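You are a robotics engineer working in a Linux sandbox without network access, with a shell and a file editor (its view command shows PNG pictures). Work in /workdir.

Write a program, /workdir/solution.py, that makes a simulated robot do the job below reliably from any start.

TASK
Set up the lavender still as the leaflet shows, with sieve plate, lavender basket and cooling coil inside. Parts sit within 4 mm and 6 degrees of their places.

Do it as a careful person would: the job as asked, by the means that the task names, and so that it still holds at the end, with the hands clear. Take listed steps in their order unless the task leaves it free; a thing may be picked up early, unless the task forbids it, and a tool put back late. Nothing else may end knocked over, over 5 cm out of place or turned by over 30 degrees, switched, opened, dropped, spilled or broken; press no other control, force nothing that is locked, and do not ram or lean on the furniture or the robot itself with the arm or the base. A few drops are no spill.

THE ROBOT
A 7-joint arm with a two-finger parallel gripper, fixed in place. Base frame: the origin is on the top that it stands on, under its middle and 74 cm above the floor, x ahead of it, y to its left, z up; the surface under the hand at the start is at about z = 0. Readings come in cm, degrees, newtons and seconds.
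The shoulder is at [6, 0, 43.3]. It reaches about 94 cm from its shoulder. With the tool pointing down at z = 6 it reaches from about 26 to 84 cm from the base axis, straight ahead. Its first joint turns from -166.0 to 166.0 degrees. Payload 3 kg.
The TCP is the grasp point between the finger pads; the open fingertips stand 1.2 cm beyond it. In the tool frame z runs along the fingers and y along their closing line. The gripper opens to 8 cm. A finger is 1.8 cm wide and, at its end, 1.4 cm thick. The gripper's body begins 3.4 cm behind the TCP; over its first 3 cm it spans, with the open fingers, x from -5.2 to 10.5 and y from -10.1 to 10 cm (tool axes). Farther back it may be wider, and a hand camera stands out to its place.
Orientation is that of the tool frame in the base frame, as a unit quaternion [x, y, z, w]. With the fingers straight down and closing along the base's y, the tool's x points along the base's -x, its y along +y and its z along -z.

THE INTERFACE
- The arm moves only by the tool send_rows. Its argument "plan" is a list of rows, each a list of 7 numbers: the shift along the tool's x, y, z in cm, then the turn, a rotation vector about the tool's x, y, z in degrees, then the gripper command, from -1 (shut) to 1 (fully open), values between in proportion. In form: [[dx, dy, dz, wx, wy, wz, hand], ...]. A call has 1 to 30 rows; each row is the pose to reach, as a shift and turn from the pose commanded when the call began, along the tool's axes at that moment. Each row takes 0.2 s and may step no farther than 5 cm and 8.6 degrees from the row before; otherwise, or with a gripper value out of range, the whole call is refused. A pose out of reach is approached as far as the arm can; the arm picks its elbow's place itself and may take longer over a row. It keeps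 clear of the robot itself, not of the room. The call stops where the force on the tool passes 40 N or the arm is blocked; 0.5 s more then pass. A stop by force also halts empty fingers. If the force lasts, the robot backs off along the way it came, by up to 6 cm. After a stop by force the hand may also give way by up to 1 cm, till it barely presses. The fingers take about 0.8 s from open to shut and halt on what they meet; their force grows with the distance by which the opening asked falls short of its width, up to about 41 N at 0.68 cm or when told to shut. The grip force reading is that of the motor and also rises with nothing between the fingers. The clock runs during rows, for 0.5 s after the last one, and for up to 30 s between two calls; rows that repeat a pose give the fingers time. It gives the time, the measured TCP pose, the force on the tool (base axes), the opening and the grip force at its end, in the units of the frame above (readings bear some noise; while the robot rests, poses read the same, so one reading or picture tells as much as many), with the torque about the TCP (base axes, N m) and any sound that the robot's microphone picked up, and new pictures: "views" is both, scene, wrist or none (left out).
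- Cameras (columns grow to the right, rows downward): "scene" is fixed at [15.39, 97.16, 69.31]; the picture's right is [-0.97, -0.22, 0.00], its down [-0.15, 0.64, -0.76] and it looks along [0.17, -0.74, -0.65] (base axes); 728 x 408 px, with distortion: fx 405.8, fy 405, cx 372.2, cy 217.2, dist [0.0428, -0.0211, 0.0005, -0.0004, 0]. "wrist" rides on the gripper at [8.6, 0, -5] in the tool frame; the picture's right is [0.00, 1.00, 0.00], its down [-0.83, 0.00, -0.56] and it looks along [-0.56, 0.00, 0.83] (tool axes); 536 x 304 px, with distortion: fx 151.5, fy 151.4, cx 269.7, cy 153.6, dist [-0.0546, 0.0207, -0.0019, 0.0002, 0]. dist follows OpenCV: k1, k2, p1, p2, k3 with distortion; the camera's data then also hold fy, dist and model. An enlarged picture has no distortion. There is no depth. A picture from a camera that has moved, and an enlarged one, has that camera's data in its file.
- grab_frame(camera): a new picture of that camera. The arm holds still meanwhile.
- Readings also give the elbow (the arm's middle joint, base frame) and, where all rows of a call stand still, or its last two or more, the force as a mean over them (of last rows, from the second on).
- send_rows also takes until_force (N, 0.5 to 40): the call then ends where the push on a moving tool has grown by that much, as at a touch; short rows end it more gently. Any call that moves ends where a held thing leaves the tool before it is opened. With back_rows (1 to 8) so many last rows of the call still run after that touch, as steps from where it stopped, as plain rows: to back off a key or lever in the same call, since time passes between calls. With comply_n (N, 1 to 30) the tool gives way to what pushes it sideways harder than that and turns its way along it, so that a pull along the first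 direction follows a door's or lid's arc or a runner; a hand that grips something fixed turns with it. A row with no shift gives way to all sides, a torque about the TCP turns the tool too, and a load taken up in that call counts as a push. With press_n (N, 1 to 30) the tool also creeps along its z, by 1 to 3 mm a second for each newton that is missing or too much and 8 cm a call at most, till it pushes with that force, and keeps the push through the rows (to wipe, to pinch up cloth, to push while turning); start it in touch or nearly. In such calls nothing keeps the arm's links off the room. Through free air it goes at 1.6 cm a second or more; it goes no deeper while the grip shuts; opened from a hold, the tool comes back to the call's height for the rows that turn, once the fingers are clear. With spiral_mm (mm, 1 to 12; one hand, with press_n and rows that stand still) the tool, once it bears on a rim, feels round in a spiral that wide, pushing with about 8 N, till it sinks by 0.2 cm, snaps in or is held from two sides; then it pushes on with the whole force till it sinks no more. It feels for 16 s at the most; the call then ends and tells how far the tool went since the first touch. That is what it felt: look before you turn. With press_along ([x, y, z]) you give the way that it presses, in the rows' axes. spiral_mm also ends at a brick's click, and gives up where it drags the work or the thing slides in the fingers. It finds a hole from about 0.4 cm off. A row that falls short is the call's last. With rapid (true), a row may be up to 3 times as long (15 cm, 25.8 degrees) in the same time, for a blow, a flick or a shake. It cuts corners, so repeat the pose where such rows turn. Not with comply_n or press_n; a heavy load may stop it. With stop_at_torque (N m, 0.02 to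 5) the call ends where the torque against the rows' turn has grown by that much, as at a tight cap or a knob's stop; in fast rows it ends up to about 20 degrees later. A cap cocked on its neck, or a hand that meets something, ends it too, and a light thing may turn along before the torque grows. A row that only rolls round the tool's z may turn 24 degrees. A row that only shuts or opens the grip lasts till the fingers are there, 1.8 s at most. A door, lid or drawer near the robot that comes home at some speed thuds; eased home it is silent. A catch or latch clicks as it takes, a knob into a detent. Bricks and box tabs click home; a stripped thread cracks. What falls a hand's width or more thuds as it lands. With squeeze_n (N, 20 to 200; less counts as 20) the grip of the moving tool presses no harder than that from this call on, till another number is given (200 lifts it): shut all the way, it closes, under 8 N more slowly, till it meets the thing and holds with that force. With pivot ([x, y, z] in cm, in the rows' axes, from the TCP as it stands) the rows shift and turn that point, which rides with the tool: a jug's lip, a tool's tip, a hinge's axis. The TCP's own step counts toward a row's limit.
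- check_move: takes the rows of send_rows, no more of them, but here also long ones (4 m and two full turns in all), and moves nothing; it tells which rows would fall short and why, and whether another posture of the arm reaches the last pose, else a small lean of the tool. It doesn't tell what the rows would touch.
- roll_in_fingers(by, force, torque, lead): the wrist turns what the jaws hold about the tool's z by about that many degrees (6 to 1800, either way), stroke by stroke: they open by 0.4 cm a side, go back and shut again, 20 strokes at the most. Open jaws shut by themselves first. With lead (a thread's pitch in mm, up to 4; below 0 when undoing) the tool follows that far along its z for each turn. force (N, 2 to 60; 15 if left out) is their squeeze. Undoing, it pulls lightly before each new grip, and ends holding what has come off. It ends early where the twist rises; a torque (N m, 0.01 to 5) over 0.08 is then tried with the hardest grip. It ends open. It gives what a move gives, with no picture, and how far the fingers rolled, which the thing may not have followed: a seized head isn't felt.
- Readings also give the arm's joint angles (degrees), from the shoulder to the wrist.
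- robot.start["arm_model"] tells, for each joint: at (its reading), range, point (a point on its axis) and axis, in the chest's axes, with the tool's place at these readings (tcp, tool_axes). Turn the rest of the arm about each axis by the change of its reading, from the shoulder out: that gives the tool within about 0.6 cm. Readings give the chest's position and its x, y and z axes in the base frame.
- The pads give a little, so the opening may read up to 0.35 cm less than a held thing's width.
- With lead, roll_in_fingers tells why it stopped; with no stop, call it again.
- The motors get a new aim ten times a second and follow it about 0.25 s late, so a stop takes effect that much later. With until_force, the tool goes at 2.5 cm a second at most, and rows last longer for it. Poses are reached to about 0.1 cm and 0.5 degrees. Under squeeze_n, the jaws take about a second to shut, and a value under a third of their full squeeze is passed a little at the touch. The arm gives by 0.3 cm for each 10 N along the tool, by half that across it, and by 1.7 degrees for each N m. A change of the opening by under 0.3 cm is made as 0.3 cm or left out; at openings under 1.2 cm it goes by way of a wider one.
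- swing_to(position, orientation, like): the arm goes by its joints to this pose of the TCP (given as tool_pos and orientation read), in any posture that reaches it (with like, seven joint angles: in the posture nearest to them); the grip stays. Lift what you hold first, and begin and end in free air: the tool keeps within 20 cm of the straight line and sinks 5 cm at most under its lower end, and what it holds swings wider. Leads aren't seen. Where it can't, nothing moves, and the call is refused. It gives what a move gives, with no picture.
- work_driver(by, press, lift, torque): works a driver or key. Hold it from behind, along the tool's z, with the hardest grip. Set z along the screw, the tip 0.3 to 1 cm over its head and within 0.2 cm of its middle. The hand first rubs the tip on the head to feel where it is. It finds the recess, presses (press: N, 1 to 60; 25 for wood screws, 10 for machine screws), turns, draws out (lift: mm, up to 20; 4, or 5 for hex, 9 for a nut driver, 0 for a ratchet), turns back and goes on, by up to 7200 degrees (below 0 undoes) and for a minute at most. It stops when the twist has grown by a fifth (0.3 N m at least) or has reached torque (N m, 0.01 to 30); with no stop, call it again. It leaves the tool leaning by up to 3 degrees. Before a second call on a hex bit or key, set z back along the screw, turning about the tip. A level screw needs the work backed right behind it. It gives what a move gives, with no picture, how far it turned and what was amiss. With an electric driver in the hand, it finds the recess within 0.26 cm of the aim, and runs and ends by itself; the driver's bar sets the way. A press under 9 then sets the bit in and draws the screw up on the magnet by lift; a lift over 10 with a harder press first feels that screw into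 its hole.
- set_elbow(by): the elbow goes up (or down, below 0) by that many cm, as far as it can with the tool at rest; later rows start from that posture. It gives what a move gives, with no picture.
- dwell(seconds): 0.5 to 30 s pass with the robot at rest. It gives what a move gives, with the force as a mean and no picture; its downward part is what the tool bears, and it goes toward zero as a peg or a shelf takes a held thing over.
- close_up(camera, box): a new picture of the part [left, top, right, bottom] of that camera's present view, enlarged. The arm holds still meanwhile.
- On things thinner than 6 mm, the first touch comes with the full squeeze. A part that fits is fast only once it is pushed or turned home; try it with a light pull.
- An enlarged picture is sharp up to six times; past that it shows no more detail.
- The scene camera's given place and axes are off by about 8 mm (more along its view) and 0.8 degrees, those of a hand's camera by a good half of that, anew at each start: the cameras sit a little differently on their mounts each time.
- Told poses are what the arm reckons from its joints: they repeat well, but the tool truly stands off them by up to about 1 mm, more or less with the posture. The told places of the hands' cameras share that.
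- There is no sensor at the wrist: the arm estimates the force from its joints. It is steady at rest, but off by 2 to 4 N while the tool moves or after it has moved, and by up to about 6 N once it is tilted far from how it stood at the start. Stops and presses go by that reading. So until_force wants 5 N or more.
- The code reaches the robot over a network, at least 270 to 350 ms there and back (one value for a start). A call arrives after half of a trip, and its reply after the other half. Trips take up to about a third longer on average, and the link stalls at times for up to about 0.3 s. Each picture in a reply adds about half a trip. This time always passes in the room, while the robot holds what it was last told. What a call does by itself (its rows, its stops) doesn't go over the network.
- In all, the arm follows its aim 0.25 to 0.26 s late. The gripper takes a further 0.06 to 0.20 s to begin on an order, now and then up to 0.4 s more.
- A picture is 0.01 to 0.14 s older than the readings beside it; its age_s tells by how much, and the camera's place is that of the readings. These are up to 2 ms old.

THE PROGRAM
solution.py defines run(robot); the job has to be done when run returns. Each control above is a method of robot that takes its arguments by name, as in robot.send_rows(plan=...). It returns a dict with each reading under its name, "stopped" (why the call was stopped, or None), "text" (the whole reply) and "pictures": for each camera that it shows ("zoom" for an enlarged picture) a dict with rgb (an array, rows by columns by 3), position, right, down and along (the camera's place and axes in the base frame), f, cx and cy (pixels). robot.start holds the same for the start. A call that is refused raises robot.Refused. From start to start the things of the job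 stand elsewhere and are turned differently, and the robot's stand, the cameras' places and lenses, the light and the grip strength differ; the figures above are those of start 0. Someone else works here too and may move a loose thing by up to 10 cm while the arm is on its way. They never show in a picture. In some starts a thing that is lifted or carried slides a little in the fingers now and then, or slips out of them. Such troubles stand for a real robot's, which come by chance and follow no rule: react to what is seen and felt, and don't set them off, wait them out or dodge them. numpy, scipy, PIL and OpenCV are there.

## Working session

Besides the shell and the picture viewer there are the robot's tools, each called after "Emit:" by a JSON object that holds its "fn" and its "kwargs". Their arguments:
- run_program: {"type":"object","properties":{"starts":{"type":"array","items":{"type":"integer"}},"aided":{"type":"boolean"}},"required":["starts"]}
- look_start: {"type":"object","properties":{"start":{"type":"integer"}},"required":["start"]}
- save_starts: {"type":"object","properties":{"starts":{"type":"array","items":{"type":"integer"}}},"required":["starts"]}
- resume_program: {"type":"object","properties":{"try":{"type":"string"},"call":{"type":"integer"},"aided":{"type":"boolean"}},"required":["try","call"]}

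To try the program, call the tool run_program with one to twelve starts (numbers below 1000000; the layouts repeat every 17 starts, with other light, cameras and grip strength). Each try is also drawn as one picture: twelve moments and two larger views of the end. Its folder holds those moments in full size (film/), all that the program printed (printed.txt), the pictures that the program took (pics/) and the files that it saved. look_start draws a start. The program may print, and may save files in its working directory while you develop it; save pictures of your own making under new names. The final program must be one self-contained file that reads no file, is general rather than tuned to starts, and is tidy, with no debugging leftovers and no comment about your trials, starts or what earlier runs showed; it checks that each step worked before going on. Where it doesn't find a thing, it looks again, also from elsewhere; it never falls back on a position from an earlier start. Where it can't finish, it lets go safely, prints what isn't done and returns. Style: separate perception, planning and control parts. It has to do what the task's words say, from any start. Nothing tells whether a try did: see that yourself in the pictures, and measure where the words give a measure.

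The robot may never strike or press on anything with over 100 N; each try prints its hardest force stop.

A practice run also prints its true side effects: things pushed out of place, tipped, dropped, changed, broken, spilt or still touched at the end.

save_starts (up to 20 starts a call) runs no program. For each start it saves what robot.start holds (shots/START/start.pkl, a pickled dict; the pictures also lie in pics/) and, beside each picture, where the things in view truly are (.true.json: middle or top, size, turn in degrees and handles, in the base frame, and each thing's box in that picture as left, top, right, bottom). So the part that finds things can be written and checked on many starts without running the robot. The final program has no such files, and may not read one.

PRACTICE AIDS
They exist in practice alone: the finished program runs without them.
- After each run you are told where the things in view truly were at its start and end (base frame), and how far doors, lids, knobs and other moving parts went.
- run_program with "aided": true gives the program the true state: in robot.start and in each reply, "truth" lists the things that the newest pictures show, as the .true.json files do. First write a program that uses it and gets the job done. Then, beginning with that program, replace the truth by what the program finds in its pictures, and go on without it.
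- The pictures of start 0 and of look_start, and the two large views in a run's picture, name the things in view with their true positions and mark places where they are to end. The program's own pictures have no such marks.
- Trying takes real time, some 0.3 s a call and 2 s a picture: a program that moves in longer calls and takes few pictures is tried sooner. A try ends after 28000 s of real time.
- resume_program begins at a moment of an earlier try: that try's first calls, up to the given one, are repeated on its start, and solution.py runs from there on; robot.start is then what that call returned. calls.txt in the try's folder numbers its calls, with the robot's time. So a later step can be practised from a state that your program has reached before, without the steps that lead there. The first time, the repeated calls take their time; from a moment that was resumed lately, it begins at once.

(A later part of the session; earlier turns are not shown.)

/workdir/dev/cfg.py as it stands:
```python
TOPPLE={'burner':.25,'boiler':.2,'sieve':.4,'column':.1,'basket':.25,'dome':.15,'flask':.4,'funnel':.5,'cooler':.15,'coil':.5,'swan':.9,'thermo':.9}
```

```bash
cd /workdir && cat src/h_plan.py
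```

```text
# ======================================================================
# Planning: free space, grasps, ways in and out, and paths
# ======================================================================

TRAVEL_MARGIN = 2.0
JOINT_MARGIN = 4.5
LEAST_ROOM = 0.12
# How much wider than the part the fingers may open, and the cost of each gap.
PICK_GAPS, RELEASE_GAPS = {2.0: 0.0, 1.0: 0.5}, {1.2: 0.0, 0.7: 0.6, 0.45: 2.2}
FULL_RESERVE = 1.8  # how far a part in a deep grip can slide down before it leaves the pads
PUSH_GAP, LENS_ROOM = 0.7, 3.0
COSTLIEST, LYING_COST = 35.0, 12.0  # a part that is put down on its side has yet to be stood up
LOOKOUT_HEIGHT = 13.5  # the empty hand comes in above every loose part

Grasp = namedtuple("Grasp", "cost tool width")  # the tool's pose in the part's frame
Goal = namedtuple("Goal", "pose depth cost", defaults=[0.0])  # where a part may be set, and how deep it goes in there
# The tool's offsets at which it is past a seat's mouth, in free air with the part, and in free air without it.
Route = namedtuple("Route", "mouth loaded empty")
# The part's pose and its depth in the seat there; the way in and out, and the posture in which that way begins.
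Visit = namedtuple("Visit", "cost pose depth route joints opening")
Plan = namedtuple("Plan", "cost grasp pick place")
# The tool's pose where a push begins; its way; the offset and posture from which it comes; the part's likely pose after it.
Push = namedtuple("Push", "tool way above joints outcome")


PALM_FIELD, FINGER_FIELD = Field(PALM, 0.2), Field(Body(*fingers_at(0.0).shapes[:3]), 0.08)
HAND_CORNERS = np.concatenate([fingers_at(FULL_OPENING).corners, PALM.corners])


def hand_distance(tool, opening, columns):
    """How far the hand is from the nearest of the points, which are the columns of an array."""
    back = inverse(tool).astype(np.float32)
    own = back[:3, :3] @ columns + back[:3, 3:]
    palm = PALM_FIELD.nearest(own)
    own[1] = np.abs(own[1]) - opening / 2
    return min(palm, FINGER_FIELD.nearest(own))


def columns_of(points):
    return np.ascontiguousarray(points.T, np.float32)


class Space:
    """The things on the table as clouds of points, with the room that the robot has among them."""

    PLINTH_POINTS = PLINTH.surface(1.2)
    PLINTH_COLUMNS = columns_of(PLINTH_POINTS[PLINTH_POINTS[:, 2] < 60])
    # Balls that cover the arm: the joint whose frame holds the ball, its place in that frame, its radius.
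    BALLS = ((2, (4, 0, -12), 7.0), (3, (0, 0, 0), 8.5), (3, (-8, 0, 9), 7.0), (3, (-8, 0, 18), 7.0),
             (4, (0, 4, -11), 7.0), (4, (0, -4, -11), 7.0), (5, (0, 5, 0), 6.5), (5, (0, -5, 0), 6.5),
             (6, (0, 0, -4), 5.5), (6, (0, 0, 1), 5.5))

    def __init__(self, kinematics, things):
        self.kinematics, self.things = kinematics, things
        clouds = [apply(thing.pose, thing.kind.points) for thing in things]
        self.clouds = [columns_of(cloud) for cloud in clouds]
        self.lows = np.array([cloud.min(axis=0) for cloud in clouds]).reshape(-1, 3)
        self.highs = np.array([cloud.max(axis=0) for cloud in clouds]).reshape(-1, 3)
        self.tree = cKDTree(np.concatenate(clouds + [self.PLINTH_POINTS]))

    def hand_room(self, tool, opening, limit=TRAVEL_MARGIN):
        """The room round the hand; the fingertips may come close to the table, and the robot shuns its plinth."""
        corners = apply(tool, HAND_CORNERS)
        low, high = corners.min(axis=0) - limit, corners.max(axis=0) + limit
        if low[2] + limit < 0.08:
            return 0.0
        room = min(limit, np.min(corners[:, 2] + np.where(HAND_CORNERS[:, 2] > -1, 0.9, -0.3)))
        for k in np.flatnonzero(np.all((self.lows < high) & (self.highs > low), axis=1)):
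            room = min(room, hand_distance(tool, opening, self.clouds[k]))
            if room < 0:
                return room
        if low[0] < 16 and low[1] < 23 and high[1] > -14:
            room = min(room, hand_distance(tool, FULL_OPENING, self.PLINTH_COLUMNS) - 0.6)
        return room

    def load_room(self, tool, load, limit=TRAVEL_MARGIN):
        """The room round the points of a held part, which are given in the tool's frame."""
        points = apply(tool, load)
        return min(limit, points[:, 2].min(), self.tree.query(points, distance_upper_bound=limit)[0].min())

    def clearance(self, points):
        """The room round some points, negative if they reach into a thing."""
        low, high = points.min(axis=0) - TRAVEL_MARGIN, points.max(axis=0) + TRAVEL_MARGIN
        near = [self.things[k] for k in np.flatnonzero(np.all((self.lows < high) & (self.highs > low), axis=1))]
        return min(TRAVEL_MARGIN, PLINTH.distance(points).min(),
                   *(thing.kind.bulk.distance(apply(inverse(thing.pose), points)).min() for thing in near))

    def arm_room(self, joints, limit=TRAVEL_MARGIN):
        frames = self.kinematics.frames(joints)
        centres = np.stack([frames[..., k, :3, :3] @ at + frames[..., k, :3, 3] for k, at, _ in self.BALLS], axis=-2)
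        reach = np.minimum(self.tree.query(centres, distance_upper_bound=10 + limit)[0], centres[..., 2])
        return np.minimum((reach - [radius for _, _, radius in self.BALLS]).min(axis=-1), limit)

    def room(self, tool, opening, load, limit=TRAVEL_MARGIN):
        room = self.hand_room(tool, opening, limit)
        return room if load is None or room <= 0 else self.load_room(tool, load, room)


def wedges(kind, hold, tool):
    """Whether the closing fingers would meet a wider piece of the part beyond the stretch that they are to hold."""
    faces = np.meshgrid(np.linspace(-0.9, 0.9, 13), np.array([-1, 1]) * (hold.width / 2 + 0.04), np.linspace(-0.7, FINGERTIP, 13))
    faces = apply(tool, np.stack(faces, axis=-1).reshape(-1, 3))
    along = apply(inverse(hold.at), faces)[:, 2]
    return np.any((kind.bulk.distance(faces) < 0) & ((along < hold.low) | (along > hold.high)))


@functools.lru_cache(maxsize=None)
def grasps_of(kind, fallen=False):
    """The ways to hold a part, the handiest first. A thin piece of a fallen part may be taken with the fingertips."""
    found = []
    tilts = [0] + [sign * t for t in (8, 15, 22, 30, 40, 50, 60, 75, 90, 110, 130, 150) for sign in (-1, 1)] + [180]
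    for hold, tilt, back in itertools.product(kind.holds, tilts, (0.0, 0.4, 0.75, 0.95) if fallen else (0.0,)):
        cosine, sine = np.abs(level(tilt)[:2]) + 1e-9
        beyond = (PAD_AHEAD - back) * sine + PAD_ASIDE * cosine  # how far the pads reach past the middle of the piece
        if hold.blind[0] < tilt < hold.blind[1] or back and (hold.width > 2.0 or sine < 0.45 or beyond < 0.55):
            continue
        ahead, behind = (min(reach / cosine, PAD_ASIDE / sine) for reach in (PAD_AHEAD - back, PAD_BEHIND + back))
        length = hold.high - hold.low
        for reserve in (0.55, 0.72, *np.arange(0.95, 2.0, 0.25), *np.arange(2.4, length + 0.5, 0.8)):
            overlap = min(reserve, length) - max(reserve - ahead - behind, 0)
            height = hold.high - reserve + ahead if abs(tilt) <= 90 else hold.low + reserve - ahead
            tool = hold.at @ tool_down((0, 0, height), 0, tilt) @ shift(z=-back)
            if (overlap > min(0.5, 0.9 * length) and hand_distance(tool, hold.width + 0.6, columns_of(kind.points)) > 0.1
                    and not wedges(kind, hold, tool) and kind.bulk.distance(apply(tool, [LENS]))[0] > LENS_ROOM):
                above = np.clip((tool[2, 3] - kind.weight[2]) / 2, -1, 1)
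                cost = (hold.cost + min(abs(tilt), 90) / 30 + 0.5 * (1 - above) + 2 * max(min(length, 1.5) - overlap, 0)
                        + 6 * max(FULL_RESERVE - reserve, 0) ** 2 + 6 * back ** 2)
                found.append(Grasp(cost, tool, hold.width))
    return sorted(found, key=lambda grasp: grasp.cost)


def load_of(kind, grasp):
    """Points on the part, in the tool's frame."""
    return apply(inverse(grasp.tool), kind.bulk.surface(1.0))


class Planner:
    """Plans for one part among the other things, from the posture that the arm has now."""

    def __init__(self, kinematics, things, table, joints, failed=()):
        self.kinematics, self.table, self.joints, self.failed = kinematics, table, np.asarray(joints), failed
        self.space = Space(kinematics, things)

    def distance(self, joints):
        """A cost for the way from the present posture."""
        return np.abs((joints - self.joints) / (400, 300, 300, 300, 300, 300, 300)).sum(axis=-1)

    def effort(self, joints):
        return self.kinematics.strain(joints) + self.distance(joints)

    def transfer(self, kind, pose, depth, goals):
        """The best grasp with which the part can be taken from `depth` deep in a seat and set at one of the goals."""
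        best, bound, patience = None, COSTLIEST + max([0] + [goal.cost for goal in goals]), np.inf
        for grasp in grasps_of(kind, lean_of(pose) > 20):
            patience -= 1
            if grasp.cost + 1.0 >= bound or patience < 0:
                break
            pick = self.visit(kind, pose, depth, grasp, min(bound - grasp.cost, COSTLIEST), picking=True)
            place = pick and self.placing(kind, goals, grasp, bound - grasp.cost - pick.cost)
            if place:
                best = Plan(grasp.cost + pick.cost + place.cost, grasp, pick, place)
                bound, patience = best.cost - 0.4, 4 * (pick.cost + place.cost) ** 1.5
        return best

    def placing(self, kind, goals, grasp, bound=np.inf):
        """The best way to set the held part at the first of the goals that it can be taken to."""
        for goal in goals:
            allowed = min(bound - goal.cost, COSTLIEST)
            visit = allowed > 0 and self.visit(kind, goal.pose, goal.depth, grasp, allowed, picking=False)
            if visit:
                return visit._replace(cost=visit.cost + goal.cost)
        return None

    def regrasp_pays(self, kind, plan, goals):
        """Whether a far better grasp than the plan's would do at the goals, if the part stood free on the table."""
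        return any(self.placing(kind, goals, grasp, plan.place.cost + 4) for grasp in grasps_of(kind)
                   if grasp.cost < plan.grasp.cost - 5 and apply(grasp.tool, HAND_CORNERS)[:, 2].min() > 0.1)

    def visit(self, kind, pose, depth, grasp, bound, picking):
        """The best way for the hand to take the part from a pose or to leave it there, if it costs under `bound`."""
        poses = kind.spins(pose)
        tools = np.array(poses) @ grasp.tool
        efforts = np.maximum(*(self.kinematics.least_costs(shift(z=rise) @ tools, self.effort) for rise in (0, depth + 2)))
        gaps = PICK_GAPS if picking else RELEASE_GAPS
        openings = [(cost, min(grasp.width + extra, FULL_OPENING)) for extra, cost in gaps.items()]
        queue = [(effort, k, None, None) for k, effort in enumerate(efforts) if tools[k, 2, 2] < 0.3
                 and not any(close(tools[k], other, 1, 12) for other in self.failed)]
        heapq.heapify(queue)
        best, tries = None, 0
        while queue and queue[0][0] < bound - 0.2 and tries < (3 if best else 9):
            _, k, cost, opening = heapq.heappop(queue)
            if cost is None:
                cost, opening = min((cost + self.crowding(self.space.hand_room(tools[k], opening, 1.2)), opening)
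                                    for cost, opening in openings)
                heapq.heappush(queue, (efforts[k] + cost, k, cost, opening))
                continue
            tries += 1
            for extra, route in self.routes(kind, poses[k], grasp, depth, opening, LOOKOUT_HEIGHT * picking):
                effort, joints = self.postures_along(tools[k], route, picking)
                if cost + extra + effort < bound:
                    bound = cost + extra + effort
                    best = Visit(bound, poses[k], depth, route, joints, opening)
                if effort < efforts[k] + 0.7:
                    break
        return best

    @staticmethod
    def crowding(room):
        return 3.0 * (1.2 - room) ** 2 if room >= LEAST_ROOM else np.inf

    def routes(self, kind, pose, grasp, depth, opening, height):
        """Ways out to free air, with their costs: up out of the seat or aside, then on upward or at a slant.

        The empty hand goes up to `height`, and a part that might swing down in the fingers gets room to hang."""
        tool, load = pose @ grasp.tool, load_of(kind, grasp)
        own, free = columns_of(apply(pose, kind.points)), TRAVEL_MARGIN + 0.2
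        lever = abs(np.cross(apply(pose, kind.weight) - tool[:3, 3], UP) @ tool[:3, 1])
        hanging = np.linalg.norm(load, axis=1).max() + free if lever > 1.5 else 0.0
        outward = heading(tool[:3, 3] - self.kinematics.shoulder)
        aside = 3.5 * level(heading(np.cross(tool[:3, 1], UP)))
        mouths = [(0.0, UP * (depth + 2.5), min(0.7, self.space.load_room(moved(tool, UP * (depth + 0.8)), load) - 0.2))]
        mouths += [(2.0, UP + side * aside, 0.7) for side in (1, -1) if not depth]
        ways = [(0.0, UP), (0.5, unit(0.3 * UP - tool[:3, 2]))]
        ways += [(0.3 * slant + 0.15 + abs(off) / 200, unit(UP + slant * level(outward + off)))
                 for off in (0, -25, 25, -50, 50) for slant in (0.5, 1.0, 1.7)]
        for (first, mouth, least), (then, way) in itertools.product(mouths, sorted(ways, key=lambda way: way[0])):
            offsets = [*np.linspace(0 * mouth, mouth, int(np.linalg.norm(mouth)) + 2)[1:], *np.outer(range(1, 20), way) + mouth]
            tightest, loaded = 1.2, None
            for offset in offsets:
                there = moved(tool, offset)
                room, beside = self.space.hand_room(there, opening, free + 0.1), hand_distance(there, opening, own)
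                tightest = min(tightest, room)
                if room < LEAST_ROOM or beside < 0.05:
                    break
                if offset[2] < depth + 0.8:
                    continue
                carried = self.space.load_room(there, load, free + 0.1)
                if carried < least:
                    break
                if loaded is None and offset[2] >= mouth[2] and min(room, carried) > free and there[2, 3] > hanging:
                    loaded = offset
                if loaded is not None and min(room, beside) > free and offset[2] > max(5.0, height - tool[2, 3]):
                    yield first + then + self.crowding(tightest) / 3, Route(mouth, loaded, offset)
                    break

    def postures_along(self, spot, route, picking):
        """The cost of the arm's postures along a route from a tool pose, and the posture in which to come in."""
        kinematics, outside = self.kinematics, moved(spot, route.empty if picking else route.loaded)
        inner, outer, last = (kinematics.postures(tool) for tool in (spot, outside, moved(spot, route.empty)))
        if not (len(inner) and len(last) and np.any(kinematics.margin(outer) > JOINT_MARGIN)):
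            return np.inf, None
        within = kinematics.strain(inner) + np.where(self.space.arm_room(inner) < 1.0, np.inf, 0)
        hard = np.min(within[:, None] + np.maximum(np.abs(inner[:, None] - outer).max(axis=2) - 30, 0) / 10, axis=0)

        def cost(joints):
            nearest = np.argmin(np.abs(joints[:, None, 3:] - outer[:, 3:]).max(axis=2)
                                + 0.1 * np.abs(joints[:, None, 2] - outer[:, 2]), axis=1)
            own = kinematics.strain(joints)
            return np.maximum(own, hard[nearest]) + 0.2 * own + self.distance(joints) + self.ban(joints)

        joints = kinematics.best(outside, cost)
        return cost(joints[None])[0], joints

    def ban(self, joints):
        """An infinite cost for the postures that the arm cannot swing to."""
        free = (self.kinematics.margin(joints) > JOINT_MARGIN) & (self.space.arm_room(joints) >= TRAVEL_MARGIN)
        return np.where(free, 0, np.inf)

    def overhang(self, spots):
        """How far each spot lies outside of what is known to be table."""
        return np.maximum(np.max(spots[:, :2] @ self.table[:, :2].T + self.table[:, 2], axis=1), 0)

    def roominess(self, spots):
        """For each spot of the table, how well the hand could work there."""
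        beside = [np.minimum(self.space.tree.query(spots * (1, 1, 0) + UP * z)[0], most) for z, most in ((1, 9), (8, 14), (17, 14))]
        awkward = np.maximum(np.abs(np.hypot(spots[:, 0], spots[:, 1]) - 50) - 13, 0) / 3
        return np.mean(beside, axis=0) - awkward - 2 * self.overhang(spots)

    def parking(self, kind, holes, found, rounds):
        """Goals for setting a part down, in order to take it anew: the holes, then the roomiest spots of the table.

        The more upright, the better; the more `rounds` it has been parked, the worse to leave it tilted as it was `found`."""
        spots = np.array([level(a) * r for a in range(-100, 101, 3) for r in range(32, 69, 2)])
        spots, avoid = spots[self.overhang(spots) == 0], apply(found, kind.body.middle)
        merit = self.roominess(spots) - np.linalg.norm(spots - avoid, axis=1) / 30
        merit[np.linalg.norm(spots - avoid, axis=1) < 8] = -np.inf
        chosen = []
        for spot in spots[np.argsort(-merit)]:
            if len(chosen) < 2 and all(np.linalg.norm(spot - other) > 10 for other in chosen):
                chosen.append(spot)
        goals = [Goal(hole, HOLE_DEPTH) for hole in holes]
        if not kind.round:
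            jutting = kind.points[np.hypot(*kind.points[:, :2].T) > 5]
            poses = [hole @ turn(z=a) for hole in holes for a in range(30, 360, 30)]
            goals += [Goal(pose, HOLE_DEPTH, 4.0) for pose in poses if self.space.clearance(apply(pose, jutting)) > 0.5]
        for tilt, spot in itertools.product(kind.downs, chosen):
            cost = LYING_COST * ((abs(tilt) - kind.downs[0]) / 90 + rounds * (abs(tilt) > max(lean_of(found) - 20, 0)))
            poses = [moved(turn(z=heading(spot) + 130 * rounds) @ pose, spot) for pose in kind.attitudes(tilt, 60)]
            goals += [Goal(pose, 0.0, cost) for pose in poses if self.space.clearance(apply(pose, kind.points)) > 1.0]
        spins = range(0, 360, 30) if kind.dial else [0]
        return [goal._replace(pose=goal.pose @ turn(z=spin)) for goal in goals for spin in spins]

    def nudge(self, kind, pose):
        """The push with the shut fingers that leaves the most room for taking a part, or None."""
        points, weight = apply(pose, kind.points), apply(pose, kind.weight)
        flat = (points - weight) * (1, 1, 0)
        spread = np.sum(flat ** 2, axis=1).mean()
        grasps = grasps_of(kind, lean_of(pose) > 20)
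        hands = [(spin @ grasp.tool, min(grasp.width + 1, FULL_OPENING)) for grasp in grasps
                 if grasp.cost < grasps[0].cost + 8 for spin in kind.spins(pose)]
        hands = [hand for hand in hands if hand[0][2, 2] < -0.5 and apply(hand[0], HAND_CORNERS)[:, 2].min() > 0.1]
        hands = hands[::len(hands) // 150 + 1]

        def motion(lever, way):
            share = spread / (spread + lever @ lever)
            return nudged(np.eye(4), (*way * share, 0, 0, math.degrees(np.cross(lever, way)[2] * share / spread)), weight)

        def merit(lever, way):
            move = motion(lever, way)
            access = max([0.0] + [self.space.hand_room(move @ tool, opening) for tool, opening in hands])
            return 3 * access + self.roominess(apply(move, [weight]))[0] - np.linalg.norm(way) / 10

        trials = [(np.zeros(3), level(a) * length) for a in range(0, 360, 15) for length in (3, 6, 9, 12)]
        trials += [(level(a + side) * (extent - inset), level(a) * length) for a in range(0, 360, 15) for side in (90, -90)
                   for length in (2, 3.5) for inset in (1.2, 2.8) if (extent := np.max(flat @ level(a + side))) > 4.5]
        least, now = min(0.5, self.space.clearance(points) - 0.15), merit(*np.zeros((2, 3)))
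        rated = [(merit(lever, way), lever, way) for lever, way in trials
                 if all(self.space.clearance(apply(motion(lever, k / 6 * way), points[::3])) > least for k in range(1, 7))]
        pushes = (self.pushing(columns_of(points), weight + lever, way, motion(lever, way) @ pose)
                  for rating, lever, way in sorted(rated, key=lambda entry: -entry[0]) if rating > now)
        return next(filter(None, pushes), None)

    def pushing(self, own, aim, way, outcome):
        """How the hand can push the points of a part along a way through the point `aim`; or None."""
        ahead, room = unit(way), self.space.hand_room
        stroke = way + PUSH_GAP * ahead
        for height, tilt, yaw in itertools.product((-0.5, 0.5, 1.3, 2.1), (0, -13, 13, -26, 26), range(0, 360, 15)):
            tools = (tool_down(aim + UP * height - back * ahead, heading(way) + yaw, tilt) for back in np.arange(10, 0, -0.2))
            tool = next((tool for tool in tools if hand_distance(tool, 0, own) < PUSH_GAP), None)
            if (tool is None or PALM_FIELD.nearest(columns_of(apply(inverse(tool), own.T))) < 1.1
                    or hand_distance(moved(tool, PUSH_GAP * ahead), 0, own) > 0.1
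                    or any(room(moved(tool, share * stroke), 0) < 0.4 for share in np.linspace(0, 1, 10))
                    or any(close(tool, other, 1, 12) for other in self.failed)):
                continue
            for above in (rise * direction for rise in (LOOKOUT_HEIGHT, 24) for direction in (UP, -tool[:3, 2])):
                down, up = ([moved(tool, end + share * above) for share in np.linspace(0, 1, 20)] for end in (0, stroke))
                if (all(room(there, 0) > 0.4 for there in down + up) and all(hand_distance(there, 0, own) > 0.25 for there in down)
                        and room(down[-1], FULL_OPENING) >= TRAVEL_MARGIN and room(up[-1], FULL_OPENING) > 1
                        and self.kinematics.least_costs(down[::19] + up[::19], self.kinematics.strain).max() < 4):
                    return Push(tool, stroke, above, self.kinematics.best(down[-1], self.effort), outcome)
        return None

    def lookout(self, point, distance, yaws):
        """The handiest posture from which the camera sees a point, facing one of these ways; or None."""
        tools = [tool_down((0, 0, 0), yaw, tilt) for yaw in yaws for tilt in (0, -15, 15, -30)]
        tools = [moved(tool, point - apply(tool, LENS + distance * CLEAR_SIGHT)) for tool in tools]
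        efforts = self.kinematics.least_costs(tools, self.effort) + np.tile((0, 0.2, 0.2, 0.5), len(yaws))
        for k in np.argsort(efforts)[:np.sum(efforts < 8)]:
            if self.space.hand_room(tools[k], FULL_OPENING, 2.8) >= 2.8:
                joints = self.kinematics.best(tools[k], lambda joints: self.effort(joints) + self.ban(joints))
                if joints is not None and self.effort(joints) + self.ban(joints) < 9:
                    return joints
        return None


class Router:
    """Finds ways for the arm through free air, from its present posture, with the points of a held part if any."""

    SWEEP = np.array([0.6, 0.6, 0.3, 0.5, 0.25, 0.25, 0.12])  # about how far a degree of each joint moves the hand
    STRIDE = np.array([10, 12, 10, 7, 20, 14, 25])

    def __init__(self, space, joints, opening, load):
        self.space, self.kinematics, self.joints, self.opening, self.load = space, space.kinematics, joints, opening, load
        self.tool = self.kinematics.tool(joints)
        self.room_here = space.room(self.tool, opening, load)

    def path(self, goal):
        """Postures through which the arm can swing to the posture `goal`, or None."""
        if self.free(self.joints, goal):
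            return [goal]
        free = functools.lru_cache(None)(lambda first, last: self.free(np.array(first), np.array(last)))
        ends = [self.escapes(self.joints), self.escapes(goal)]
        for (_, first), (_, last) in sorted(itertools.product(*ends), key=lambda pair: pair[0][0] + pair[1][0]):
            stops = [tuple(posture) for posture in (self.joints, first, last, goal)]
            if free(*stops[:2]) and free(*stops[2:]) and free(*stops[1:3]):
                return self.shortened([self.joints, first, last, goal])
        return self.detour(goal)

    def escapes(self, joints):
        """The posture itself and others above it, with their costs."""
        tool, found = self.kinematics.tool(joints), [(0.0, joints)]
        outward = level(heading(tool[:3, 3] - self.kinematics.shoulder))
        for rise, out in itertools.product((0, 5, 10, 16, 23, 32, 42), (0, -9, 9, -20, 18)):
            if (rise or out) and tool[2, 3] + rise < 62:
                other = self.kinematics.nearest(moved(tool, rise * UP + out * outward), joints, 40)
                if other is not None and self.kinematics.margin(other) > JOINT_MARGIN:
                    found.append((rise + abs(out) / 2 + np.abs(other - joints).max() / 20, other))
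        return found

    def detour(self, goal, rounds=900):
        """Grow random chains of postures from both ends, favouring high ones, till two of them can be joined."""
        random = np.random.default_rng(0)
        trees = [[self.joints]], [[goal]]
        for k in range(rounds):
            own, other = trees[k % 2], trees[1 - k % 2]
            heights = np.minimum(self.kinematics.tool(np.array([chain[-1] for chain in own]))[:, 2, 3], 50)
            chain = own[np.argmax(heights + random.gumbel(size=len(own)) * 6)]
            posture = np.clip(chain[-1] + random.normal(size=7) * self.STRIDE * random.uniform(0.3, 1.3),
                              self.kinematics.low + JOINT_MARGIN, self.kinematics.high - JOINT_MARGIN)
            if self.free(chain[-1], posture):
                own.append(chain + [posture])
                for near in sorted(other, key=lambda end: np.abs(end[-1] - posture) @ self.SWEEP)[:2]:
                    if self.free(posture, near[-1]):
                        return self.shortened((own[-1] + near[::-1])[::-1 if k % 2 else 1])
        return None

    def shortened(self, stops):
        """The stops after the first, without those that can be skipped."""
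        if len(stops) == 1:
            return []
        k = next(k for k in range(len(stops) - 1, 0, -1) if k == 1 or self.free(stops[0], stops[k]))
        return [stops[k]] * bool(np.any(stops[k] != stops[0])) + self.shortened(stops[k:])

    def free(self, first, last):
        """Whether the joints can go straight from one posture to the other; less room will do near a tight start."""
        count = int(np.abs(last - first) @ self.SWEEP / 1.2) + 2
        joints = np.linspace(first, last, count)
        tools = self.kinematics.tool(joints)
        gone = np.linalg.norm(tools[:, :3, 3] - self.tool[:3, 3], axis=1)
        needed = np.minimum(TRAVEL_MARGIN, self.room_here - 0.2 + gone / 8) - 0.01
        order = sorted(range(count), key=lambda k: (k % 8 > 0, k % 2))
        return bool(np.all(tools[:, 2, 2] < 0.4)
                    and all(self.space.room(tools[k], self.opening, self.load) >= needed[k] for k in order)
                    and np.all(self.space.arm_room(joints) >= needed - 1.0))
```

```bash
cd /workdir && cat src/i_arm.py dev/w.py dev/vv.py dev/head.py dev/sum.sh
```

```text
# ======================================================================
# Control: the arm and the gripper
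# ======================================================================

class Trouble(Exception):
    """A step did not go as planned."""


class Blocked(Trouble):
    """The hand cannot get where it was to go."""


class Lost(Trouble):
    """The part is not where it was thought to be."""


class Slipped(Lost):
    """The held part has left the fingers."""


class Arm:
    """Moves the robot and keeps its latest readings."""

    ROW_TIME, MOST_ROWS = 0.2, 30
    SHUT = 0.12  # at a smaller opening there is nothing between the fingers
    HOP = np.array([45, 40, 45, 45, 60, 45, 100])

    def __init__(self, robot):
        self.robot, self.kinematics = robot, Kinematics(robot.start)
        self.asked, self.held_width = FULL_OPENING, None
        self.read(robot.start)

    def read(self, reply):
        self.tool = frame(reply["tool_pos"], Rotation.from_quat(reply["orientation"]).as_matrix())
        self.joints, self.opening = np.array(reply["joint angles"], float), float(reply["gripper_width"])
        self.force = np.array(reply["force"], float)
        if self.held_width is not None and (self.opening < self.held_width - min(0.6 * self.held_width, 1.2)
                                            or "left the tool" in str(reply["stopped"])):
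            self.catch()
        return reply["stopped"]

    def catch(self):
        """After a slip, shut the fingers to learn whether they still hold some of the part."""
        self.held_width = None
        self.read(self.robot.send_rows(plan=self.rows_to(self.tool, 8), views="none"))
        if self.opening < self.SHUT:
            raise Slipped("it has left the fingers")
        self.held_width = self.opening
        raise Trouble("it has slid in the fingers")

    def rows_to(self, target, count):
        """Rows that lead straight from the measured pose to the target."""
        steps = [between(np.eye(4), inverse(self.tool) @ target, (k + 1) / count) for k in range(count)]
        return [[*map(float, T[:3, 3]), *map(float, vector_of(T[:3, :3])), self.asked / 4 - 1] for T in steps]

    def slide(self, target, speed=2.5, touch=12.0):
        """Move in a straight line, in cm a second, till the push grows by `touch`. Tells whether the way was free."""
        while True:
            distance, angle = gap(self.tool, target)
            count = max(1, math.ceil(max(distance / speed, angle / (5 * speed)) / self.ROW_TIME))
            guard = {} if touch is None else {"until_force": touch}
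            if self.read(self.robot.send_rows(plan=self.rows_to(target, count)[:self.MOST_ROWS], views="none", **guard)):
                return False
            left, askew = gap(self.tool, target)
            if count <= self.MOST_ROWS:
                return left < 0.6 and askew < 2.5
            if left + askew / 5 > distance + angle / 5 - speed:
                return False

    def can_slide(self, target):
        """Ask the robot whether it would get there in a straight line."""
        return "every row is in reach" in self.robot.check_move(plan=self.rows_to(target, 1))["text"]

    def feel_in(self, force):
        """Bear down on a rim and feel round for the way in."""
        self.read(self.robot.send_rows(plan=self.rows_to(self.tool, 5), press_n=force, spiral_mm=4,
                                       press_along=(-self.tool[2, :3]).tolist(), views="none"))

    def swing(self, joints, halvings=2):
        """Go straight in the joints, in hops that the robot takes as they are."""
        hops = math.ceil(np.max(np.abs(joints - self.joints) / self.HOP) - 1e-6)
        for posture in np.linspace(self.joints, joints, max(hops, 1) + 1)[1:]:
            self.hop(posture, halvings)

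    def hop(self, joints, halvings):
        tool = self.kinematics.tool(joints)
        try:
            reply = self.robot.swing_to(position=tool[:3, 3].tolist(), like=joints.tolist(),
                                        orientation=Rotation.from_matrix(tool[:3, :3]).as_quat().tolist())
        except self.robot.Refused as refusal:
            if not halvings:
                raise Blocked(f"a swing was refused: {refusal}") from None
            self.hop((self.joints + joints) / 2, halvings - 1)
            self.hop(joints, halvings - 1)
            return
        stopped = self.read(reply)
        if stopped:
            raise Blocked(f"a swing was stopped: {stopped}")

    def fingers(self, opening, **options):
        self.asked = float(opening)
        self.read(self.robot.send_rows(plan=self.rows_to(self.tool, 1), views="none", **options))

    def open(self, opening):
        self.held_width = None
        if abs(opening - self.asked) > 0.05:
            self.fingers(opening)

    def release(self, opening, width):
        """Let go of something of this width. Fingers that end at another opening may press on a rim from within: ease them."""
        self.open(opening)
        if abs(self.opening - opening) > 0.15:
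            self.fingers(max(min(opening, self.opening - 0.32), width + 0.25))

    def grip(self, width, squeeze):
        """Shut the fingers; tells whether they hold something of about this width."""
        self.fingers(0.0, squeeze_n=squeeze)
        if abs(self.opening - width) < 0.45:
            self.held_width = self.opening
        return self.held_width is not None


class Eyes:
    """Takes enlarged pictures with the hand camera."""

    SHARPNESS = 22.0  # pixels to a centimetre

    def __init__(self, robot, arm, optics):
        self.robot, self.arm, self.optics = robot, arm, optics
        picture = robot.start["pictures"]["wrist"]
        self.lens = inverse(arm.tool) @ View(picture, optics, arm.tool, arm.opening).told
        self.matrix = np.array([[picture["f"], 0, picture["cx"]], [0, picture["fy"], picture["cy"]], [0, 0, 1.0]])
        self.distortion, self.size = np.array(picture["dist"], float), np.array(picture["rgb"].shape[1::-1])

    def tile(self, middle=(0.5, 0.5), zoom=1.0):
        """The piece of the picture round `middle`, which is given in shares of its width and height."""
        corner = np.clip(np.subtract(middle, 0.5 / zoom), 0, 1 - 1 / zoom)
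        box = (np.array([corner, corner + 1 / zoom]) * self.size).round().astype(int).ravel().tolist()
        picture = self.robot.close_up(camera="wrist", box=box)["pictures"]["zoom"]
        return View(picture, self.optics, self.arm.tool, self.arm.opening)

    def on(self, points, margin=1.0):
        """A view that takes in the points with a margin."""
        seen = apply(inverse(self.arm.tool @ self.lens @ self.optics.mount), points)
        seen[:, 2] = np.maximum(seen[:, 2], np.maximum(np.abs(seen[:, 0]) / 2, np.abs(seen[:, 1]) / 1.2))
        pixels = cv2.projectPoints(seen, np.zeros(3), np.zeros(3), self.matrix, self.distortion)[0][:, 0]
        scale = self.matrix[0, 0] / np.linalg.norm(seen.mean(axis=0))
        low, high = pixels.min(axis=0) - margin * scale, pixels.max(axis=0) + margin * scale
        low, high = np.clip([low, high], 0, self.size)
        nearest = self.matrix[0, 0] / np.linalg.norm(seen, axis=1).min()
        zoom = min(self.SHARPNESS / max(scale, nearest / 1.25), *(self.size / np.maximum(high - low, 1)))
        return self.tile((low + high) / 2 / self.size, np.clip(zoom, 1, 6))
# ---------------- development wrapper: logs only ----------------
import pickle, time, traceback, os
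np.set_printoptions(precision=2,suppress=True,linewidth=200)
LOGF=open('log.txt','w'); VIEWS=[]; T0=time.time()
def log(*a): print('%4d %4.0fs'%(PX.n,time.time()-T0),*a,file=LOGF,flush=True)
class Proxy:
    def __init__(s,r,start): s.r=r; s.start=start; s.Refused=r.Refused; s.n=0; s.truth={}; s.last=[]
    def __getattr__(s,name):
        f=getattr(s.r,name)
        def call(**k):
            s.n+=1
            try: rep=f(**k)
            except s.r.Refused as e: log('REFUSED',name,str(e)[:30],A.arm.joints.round(),np.round(k.get('like',0))); raise
            if rep.get('truth'):
                s.last=rep['truth']
                for t in rep['truth']: s.truth[t['name']]=t
            if rep.get('stopped'): log('  stop',name,str(rep['stopped']).replace('the force on the tool changed by as much as was asked','touch')[:60 if 'as was asked' not in str(rep['stopped']) else 26],rep.get('force'),rep.get('tool_pos'))
            for line in rep['text'].split('\n'):
                if line.startswith(('sound','heard')) : log('  ',line[:100])
            if name=='check_move' and 'every row' not in rep['text']: log('  check',rep['text'][:200])
            return rep
        return call
def err(t):
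    c=[u for u in PX.last if u['name'].endswith(t.name)]
    if not c or t.pose is None: return '-'
    P=apply(t.pose,t.kind.body.corners); m=t.middle if abs(t.pose[2,2])<.99 or t.kind.period else (P.min(0)+P.max(0))/2
    u=min(c,key=lambda u:np.linalg.norm(m-u['centre']))
    return 'err%s tilt %.1f/%s'%((m-u['centre']).round(2),angle_between(t.pose[:3,2],UP),u['tilt'])+(' yaw%.1f'%wrap(heading(t.pose[:3,0])-u['yaw'],t.kind.period) if t.kind.period else '')
def hook(cls,name,after=None,before=None):
    f=getattr(cls,name)
    def g(self,*a,**k):
        if before: before(self,*a,**k)
        t=time.time(); r=f(self,*a,**k)
        if after: after(self,r,time.time()-t,*a,**k)
        return r
    setattr(cls,name,g)
def snap(sc): return [(t.name,None if t.pose is None else t.pose.copy(),t.seated) for t in [sc.stand,*sc.parts,*sc.others]]
def on_tile(e,v,dt,*a,**k):
    if VIEWS: VIEWS[-1].setdefault('after',snap(A.scene))
    VIEWS.append(dict(n=PX.n,png=cv2.imencode('.png',v.rgb)[1],told=v.told,f=v.f,centre=v.centre,tool=v.tool,opening=e.arm.opening,mount=e.optics.mount,gain=e.optics.gain,before=snap(A.scene),truth=PX.last,joints=e.arm.joints))
hook(Eyes,'tile',on_tile)
FITS=[]
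hook(Search,'fitted',lambda s,r,dt,*a,**k: FITS.append(int(100*r.score)))
def on_refit(sc,r,dt,views,t,*a):
    VIEWS[-1].setdefault('refit',[]).append((t.name,t.pose.copy(),r))
    if len(views)<4: log('    refit',t.name,'s%.2f'%r,err(t))
hook(Scene,'refit',on_refit)
hook(Scene,'touch_up',lambda sc,r,dt,v,t: log('    support',t.name,FITS[-1],err(t)))
hook(Scene,'move',None,lambda sc,t,p: log('  MOVED',t.name,'from',t.middle,'to',apply(p,t.kind.body.middle)))
hook(Scene,'examine',lambda sc,r,dt,v,t,l: (VIEWS[-1].update(after=snap(sc)),log('  EXAMINE',t.name,r,len(v),'views best',max(FITS[-30:],default=0),t.middle,err(t),'%.0fs'%dt)),lambda *a: FITS.clear())
hook(Scene,'guesses',lambda sc,r,dt,v,t,c,rad: rad>10 and log('  GUESSES',t.name,rad,[('%.2f'%f.score,apply(f.pose,t.kind.body.middle).round().tolist()) for f in r[:3]],'%.0fs'%dt))
hook(Arm,'feel_in',lambda a,r,dt,f: log('  FEEL',a.tool[:3,3]),lambda a,f: log('  feel from',a.tool[:3,3]))
hook(Scene,'sits',lambda sc,r,dt,v,t: (VIEWS[-1].update(after=snap(sc)),log('  sits' if r else '  NOT SITS',FITS[-3:],err(t),'rel',t.pose[:3,3]-sc.seat_of(t)[:3,3])))
hook(Scene,'follow',lambda sc,r,dt,v,t,*a: log('  FOLLOW',t.name,r,t.middle,err(t),'%.0fs'%dt))
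def on_obs(a,r,dt,part,sup=(),*x,**k):
    VIEWS[-1].update(after=snap(a.scene),held=part.name)
    d=inverse(a.intended.tool)@a.grasp.tool; e=''
    if sup or k:
        s=part.kind.spun(a.scene.seat_of(part),part.pose); e='toseat %s %.1f'%(part.pose[:3,3]-s[:3,3],gap(s,part.pose)[1])
    log('  held',FITS[:5],'shift',d[:3,3],vector_of(d[:3,:3]).round(1),err(part),e,'w%.2f'%a.arm.opening,'F',a.arm.force)
hook(Assembler,'observe',on_obs,lambda *a,**k: FITS.clear())
def tilt_of(T): return angle_between(T[:3,2],-UP)
def on_plan(a,p,dt,part): log(' NOPLAN','%.0fs'%dt) if p is None else log(' plan',part.name,'c%.1f(%.1f %.1f)'%(p.cost,p.pick.cost,p.place.cost),'grasp',p.grasp.tool[:3,3],'w',p.grasp.width,'tilts %.0f %.0f'%(tilt_of(p.pick.pose@p.grasp.tool),tilt_of(p.place.pose@p.grasp.tool)),'open',p.pick.opening,p.place.opening,'depth',p.pick.depth,p.place.depth,'%.0fs'%dt)
hook(Assembler,'plan',on_plan)
hook(Planner,'nudge',lambda p,r,dt,*a: log(' NUDGE',r and (r.tool[:3,3],r.way,tilt_of(r.tool)),'%.0fs'%dt))
hook(Assembler,'insert',None,lambda a,part,v,s: log(' insert' if s else ' PARK',part.name,'c%.1f'%v.cost,v.pose[:3,3],'tilt %.0f'%tilt_of(v.pose@a.grasp.tool),v.joints.round()))
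hook(Scout,'travel',lambda s,r,dt,j,*a: np.abs(s.arm.joints-j).max()>6 and log('  posture off',s.arm.joints-j))
hook(Arm,'fingers',lambda a,r,dt,o,**k: not k and abs(a.opening-o)>0.1 and log('  OPENING asked %.2f got %.2f'%(o,a.opening)))
hook(Assembler,'leave',lambda a,r,dt,p,v: log('  left stayed/came',FITS[:2],'open %.2f'%v.opening),lambda *a: FITS.clear())
hook(Scout,'find',None,lambda s,p: log(' FIND',p.name))
def on_survey(s,r,dt):
    sc=s.scene; m=sc.optics.mount; PX.last=list(PX.truth.values())
    log('survey mount',m[:3,3],vector_of(m[:3,:3]),'missing',[t.name for t in sc.missing()])
    for t in sc.things(): log('    ',t.name,t.middle,err(t))
hook(Scout,'survey',on_survey)
def before_install(a,part):
    pickle.dump(dict(start=PX.start,table=a.scene.table,things=snap(a.scene),gain=a.scene.optics.gain,mount=a.scene.optics.mount,asked=a.arm.asked),open('state_%s.pkl'%part.name.replace(' ','_'),'wb'))
    log('=====',part.name)
hook(Assembler,'install',None,before_install)
_print=print
def print(*a,**k):
    _print(*a,**k)
    if 'file' not in k: log('!!',*a)
KINDS={k.name:k for k in (PARTS_BOARD,LEAFLET,PLANT,PHIAL,WALL)}
RESUME=None; UNTIL=None
try: exec(open('/workdir/dev/cfg.py').read())
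except OSError: pass
_run=run; _init=Assembler.__init__
def init(self,robot):
    global A
    A=self; _init(self,robot)
    if RESUME:
        sc=self.scene; sc.optics.gain,sc.optics.mount=S['gain'],S['mount']
        for n,p,seated in S['things']:
            if n in sc.named: sc.named[n].pose,sc.named[n].seated=p,seated
            else: sc.others.append(Thing(KINDS[n],p))
        sc.table=S['table']
        self.arm.read(robot.dwell(seconds=0.5)); self.arm.asked=S['asked']; self.scout.survey=lambda: None
    f=self.install
    def inst(part):
        if part.name==UNTIL: raise KeyboardInterrupt
        if not part.seated: f(part)
    self.install=inst
Assembler.__init__=init
def run(robot):
    global PX,S
    if RESUME: S=pickle.load(open(RESUME,'rb'))
    PX=Proxy(robot,S['start'] if RESUME else {k:v for k,v in robot.start.items()})
    try: _run(PX)
    except KeyboardInterrupt: pass
    except Exception: print(traceback.format_exc()[-900:])
    finally:
        if VIEWS: VIEWS[-1].setdefault('after',snap(A.scene))
        pickle.dump(VIEWS,open('views.pkl','wb'))
# practice only: let parts topple, to exercise the recovery
TOPPLE=globals().get('TOPPLE',{}); _place=Assembler.place; _done=set()
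def place(self,part):
    import zlib
    rng=np.random.default_rng(zlib.crc32((os.path.basename(os.getcwd())+part.name).encode()))
    if part.name not in _done and rng.uniform()<next((p for n,p in TOPPLE.items() if n in part.name),0):
        _done.add(part.name); P=self.scout.planner(part); k=part.kind; part.pose=self.arm.tool@inverse(self.grasp.tool)
        spots=[apply(g.pose,k.body.middle)*(1,1,0) for g in P.parking(k,[],part.pose,0)][::6][:2]
        for tilt in (rng.choice([60,80,100]),60,40,20):
            goals=[Goal(moved(p,s+UP*h),0.0) for h in (1,4,8) for s in spots for p in rng.permutation(k.attitudes(tilt*rng.choice([-1,1]),60))]
            v=P.placing(k,goals,self.grasp,12)
            if v:
                self.scout.travel(v.joints,part,load_of(k,self.grasp)); self.arm.slide(v.pose@self.grasp.tool,5,10.0)
                log('!! TOPPLE',part.name,tilt,v.pose[:3,3]); self.arm.open(min(self.grasp.width+3,8)); self.way_out=[moved(self.arm.tool,v.route.empty)]
                raise Slipped('toppled')
    return _place(self,part)
Assembler.place=place
from worlds import *
KINDS['wall']=WALL
def views_of(run,start=''):
    d=glob.glob(f'/workdir/runs/{run:03d}_start{start}*')[0]; return pickle.load(open(d+'/views.pkl','rb'))
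def view_of(e,o=None):
    if o is None: o=Optics(); o.mount,o.gain=e['mount'],e['gain']
    T=e['told']; pic=dict(rgb=cv2.imdecode(e['png'],1),right=T[:3,0],down=T[:3,1],along=T[:3,2],position=T[:3,3],f=e['f'],cx=e['centre'][0],cy=e['centre'][1])
    return View(pic,o,e['tool'],e['opening'])
def scene_of(snap,o=None):
    sc=Scene(o or Optics())
    for n,p,*seated in snap:
        if n in sc.named: sc.named[n].pose=p; sc.named[n].seated=bool(seated and seated[0])
        else: sc.others.append(Thing(KINDS[n],p))
    return sc
def draw(e,names,key='after',s=2):
    v=view_of(e); sc=scene_of(e[key]); outs=[]
    for t in sc.things():
        if any(n in t.name for n in names) and v.shows(t.middle,t.kind.body.reach):
            outs.append(Outline(v,v.camera,t.kind.body,t.pose,screens_before(v,t.middle,t.kind.body.reach,sc.search([v],t).screens)).match(2))
    return overlay(v,outs,s)
if __name__=='__main__':
    run,start=(sys.argv[1].split(':')+[''])[:2]; V={e['n']:e for e in views_of(int(run),start)}
    ns=[int(x) for x in sys.argv[3:]]; names=sys.argv[2].split(',')
    mont([draw(V[n],names) for n in ns],2 if len(ns)>1 else 1,'/workdir/v/a.png',1 if len(ns)<2 else 0.62,ns)
import contextlib
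import functools
import heapq
import itertools
import math
from collections import namedtuple

import cv2
import numpy as np
from scipy.spatial import ConvexHull, cKDTree
from scipy.spatial.transform import Rotation

#!/bin/bash
# sum.sh RUN [START] : the notable lines of a run's log
for d in /workdir/runs/$(printf %03d $1)_start$2*; do echo "## $(basename $d)"; grep -E '!!|FOLLOW|MOVED|EXAMINE|GUESSES|FEEL|NUDGE|NOPLAN|OPENING|NOT SITS|FIND|PARK|REFUSED|check|posture off|sound|heard|survey' $d/log.txt | cut -c1-170; tail -1 $d/log.txt | cut -c1-12; done
```

```bash
cd /workdir && : > dev/cfg.py && dev/sum.sh 31 123 | tail -40; dev/sum.sh 31 121 | tail -70
```

```text
## 031_start123
  37  118s   posture off [ 10.31   0.11 -10.4    0.06   0.29  -0.17  -0.2 ]
  41  122s   posture off [ 9.08 -0.   -9.23  0.19 -0.55 -0.27  0.6 ]
  42  131s survey mount [0.26 0.13 0.75] [ 0.06  0.04 -0.03] missing []
 171  289s !! short column: it is not under the hand
 175  293s   GUESSES short column 14.0 [('0.62', [44.0, 32.0, 4.0])] 1s
 175  293s   MOVED short column from [40.22 36.01  3.75] to [44.02 32.07  3.75]
 175  293s   FOLLOW short column True [44.02 32.07  3.75] err[ 0.02 -0.13 -0.05] tilt 0.0/0 1s
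 279  410s !! blue flask: it has left the fingers
 279  410s  FIND blue flask
 288  420s   EXAMINE blue flask False 3 views best 0 [ 13.44 -50.96   2.61] err[13.94  4.44  0.41] tilt 0.2/90 3s
 290  423s   posture off [ 8.16 -0.07 -8.18  0.13  0.15 -0.06 -0.2 ]
 296  429s   GUESSES blue flask 25.0 [('0.36', [-0.0, -55.0, 2.0])] 1s
 304  443s   EXAMINE blue flask False 3 views best 42 [ -0.48 -55.49   2.19] err[ 0.02 -0.09 -0.01] tilt 89.7/90 7s
 333  469s   GUESSES blue flask 88.0 [('0.36', [-0.0, -56.0, 2.0]), ('0.10', [57.0, 67.0, 2.0]), ('0.07', [43.0, 67.0, 2.0])] 4s
 346  487s   EXAMINE blue flask False 3 views best 41 [ -0.49 -55.52   2.2 ] err[ 0.01 -0.12 -0.  ] tilt 89.6/90 7s
 375  513s   GUESSES blue flask 88.0 [('0.23', [1.0, -54.0, 3.0]), ('0.10', [55.0, 67.0, 2.0]), ('0.07', [35.0, 71.0, 2.0])] 4s
 386  530s   EXAMINE blue flask False 3 views best 41 [  0.59 -53.99   2.6 ] err[1.09 1.41 0.4 ] tilt 180.0/90 6s
 387  533s !! Stopped: the blue flask is not to be seen.
 387  533s !! Not in place: blue flask, funnel, small ring, tall cooler, cooling coil, swan neck, thermometer.
 387  533s !
 416  641s  FIND blue flask
 426  650s   EXAMINE blue flask True 3 views best 67 [ 7.92 38.68  2.07] err[-0.08 -0.02  0.17] tilt 107.2/109 1s
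 440  705s  PARK blue flask c5.7 [ 4.45 41.77  0.5 ] tilt 75 [113.  51.   0. 117. -57.  81. -11.]
 454  721s !! blue flask: it had to be put down tilted, and may have settled otherwise
 454  721s  FIND blue flask
 463  729s   EXAMINE blue flask True 3 views best 62 [ 5.08 41.73  2.6 ] err[-0.02  0.03  0.  ] tilt 0.0/0 1s
 500  803s   MOVED thermometer from [ 15.08 -22.17   1.4 ] to [ 15.09 -22.15   1.4 ]
 517  846s !! TOPPLE funnel 80 [46.74 24.57  2.52]
 518  847s !! funnel: toppled
 519  848s  FIND funnel
 528  870s   EXAMINE funnel True 3 views best 76 [45.04 28.56  1.55] err[-0.06 -0.04  0.15] tilt 61.9/62 14s
 534  922s !! funnel: the hand's way is blocked
 542  983s !! funnel: the hand's way is blocked
 558 1038s  PARK funnel c9.1 [50.93 23.34  0.61] tilt 12 [ 18.  42.   7. 127.  32.  14.  59.]
 573 1057s !! funnel: it had to be put down tilted, and may have settled otherwise
 573 1057s  FIND funnel
 581 1065s   EXAMINE funnel True 3 views best 75 [51.92 22.12  1.55] err[-0.08 -0.08  0.15] tilt 62.3/62 2s
 689 1301s  PARK cooling coil c0.5 [46.83 18.87  1.73] tilt 26 [ 13.  21.   1. 138. -41.  39. -56.]
 703 1323s !! cooling coil: it had to be put down tilted, and may have settled otherwise
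 703 1323s  FIND cooling coil
 712 1332s   EXAMINE cooling coil True 3 views best 62 [48.93 12.32  2.24] err[-0.07 -0.08  0.04] tilt 85.0/85 1s
 750 1407s   NOT SITS [0, 0, 0] err[-0.05  0.    0.44] tilt 0.7/1 rel [-0.18  0.05  0.44]
 750 1407s !! cooling coil: it is not clearly seen in its seat
 750 1407s  FIND cooling coil
 760 1415s   EXAMINE cooling coil True 3 views best 81 [26.1  14.92 17.5 ] err[ 0.    0.12 -0.  ] tilt 0.0/1 0s
 777 1439s !! TOPPLE swan neck 20 [54.01 18.16  1.14]
 778 1440s !! swan neck: toppled
 779 1441s  FIND swan neck
 787 1449s   EXAMINE swan neck True 3 views best 59 [47.08 12.54  0.99] err[-0.02 -0.16 -0.01] tilt 89.6/91 yaw0.3 2s
 818 1564s   FEEL [27.57 30.55 32.6 ]
 845 1608s !! TOPPLE thermometer 80 [ 26.12 -27.99   9.38]
 846 1609s !! thermometer: toppled
 847 1610s    heard: thud, thud, thud
 847 1610s  FIND thermometer
 856 1624s   EXAMINE thermometer False 3 views best 30 [ 24.93 -28.66   1.63] - 5s
 865 1641s   GUESSES thermometer 25.0 [('0.40', [29.0, -18.0, 2.0]), ('0.35', [40.0, -24.0, 1.0]), ('0.33', [37.0, -24.0, 2.0])] 7s
 873 1656s   EXAMINE thermometer False 3 views best 32 [ 29.14 -17.52   1.67] - 5s
 882 1672s   EXAMINE thermometer False 3 views best 36 [ 40.05 -23.71   1.13] - 5s
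 890 1686s   EXAMINE thermometer False 3 views best 49 [ 36.71 -23.93   1.67] - 5s
 919 1761s   GUESSES thermometer 88.0 [('0.60', [15.0, 84.0, 1.0]), ('0.58', [10.0, 84.0, 1.0]), ('0.50', [17.0, 38.0, 2.0])] 53s
 927 1783s   EXAMINE thermometer False 3 views best 38 [15.42 84.29  1.14] - 6s
 936 1799s   EXAMINE thermometer False 3 views best 30 [10.47 84.43  1.13] - 5s
 944 1814s   EXAMINE thermometer False 3 views best 44 [17.3  37.6   1.68] - 6s
 946 1818s   posture off [-8.6  -0.21  8.4   0.04  0.6  -0.13 -0.6 ]
 973 1888s   GUESSES thermometer 88.0 [('0.49', [66.0, 19.0, 1.0]), ('0.49', [46.0, -5.0, 4.0]), ('0.43', [46.0, -10.0, 2.0])] 52s
 989 1913s   EXAMINE thermometer True 3 views best 59 [66.27 17.98  1.59] - 1s
 989 1920s  NOPLAN 8s
1001 1933s   EXAMINE thermometer True 3 views best 63 [66.25 17.95  1.59] - 1s
1001 1967s  NUDGE None 34s
1001 1967s !! thermometer: there is no way to get at it
1001 1975s  NOPLAN 8s
1013 2000s   EXAMINE thermometer True 3 views best 64 [66.27 17.98  1.59] - 1s
1028 2029s !! thermometer: there is no place to put it
1029 2031s !! thermometer: there is no place to put it
1030 2033s !! thermometer: there is no place to put it
1031 2035s !! thermometer: there is no place to put it
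1032 2036s !! thermometer: there is no place to put it
1033 2038s !! thermometer: there is no place to put it
1034 2040s !! thermometer: there is no place to put it
1035 2041s !! thermometer: there is no place to put it
1036 2043s !! thermometer: there is no place to put it
1037 2045s !! thermometer: there is no place to put it
1038 2047s !! thermometer: there is no place to put it
1039 2048s !! thermometer: there is no place to put it
1040 2050s !! thermometer: there is no place to put it
1041 2052s !! thermometer: there is no place to put it
1042 2054s !! thermometer: there is no place to put it
1046 2063s !! Stopped: the thermometer could not be seated.
1046 2063s !! Not in place: thermometer.
1046 2063s !
```

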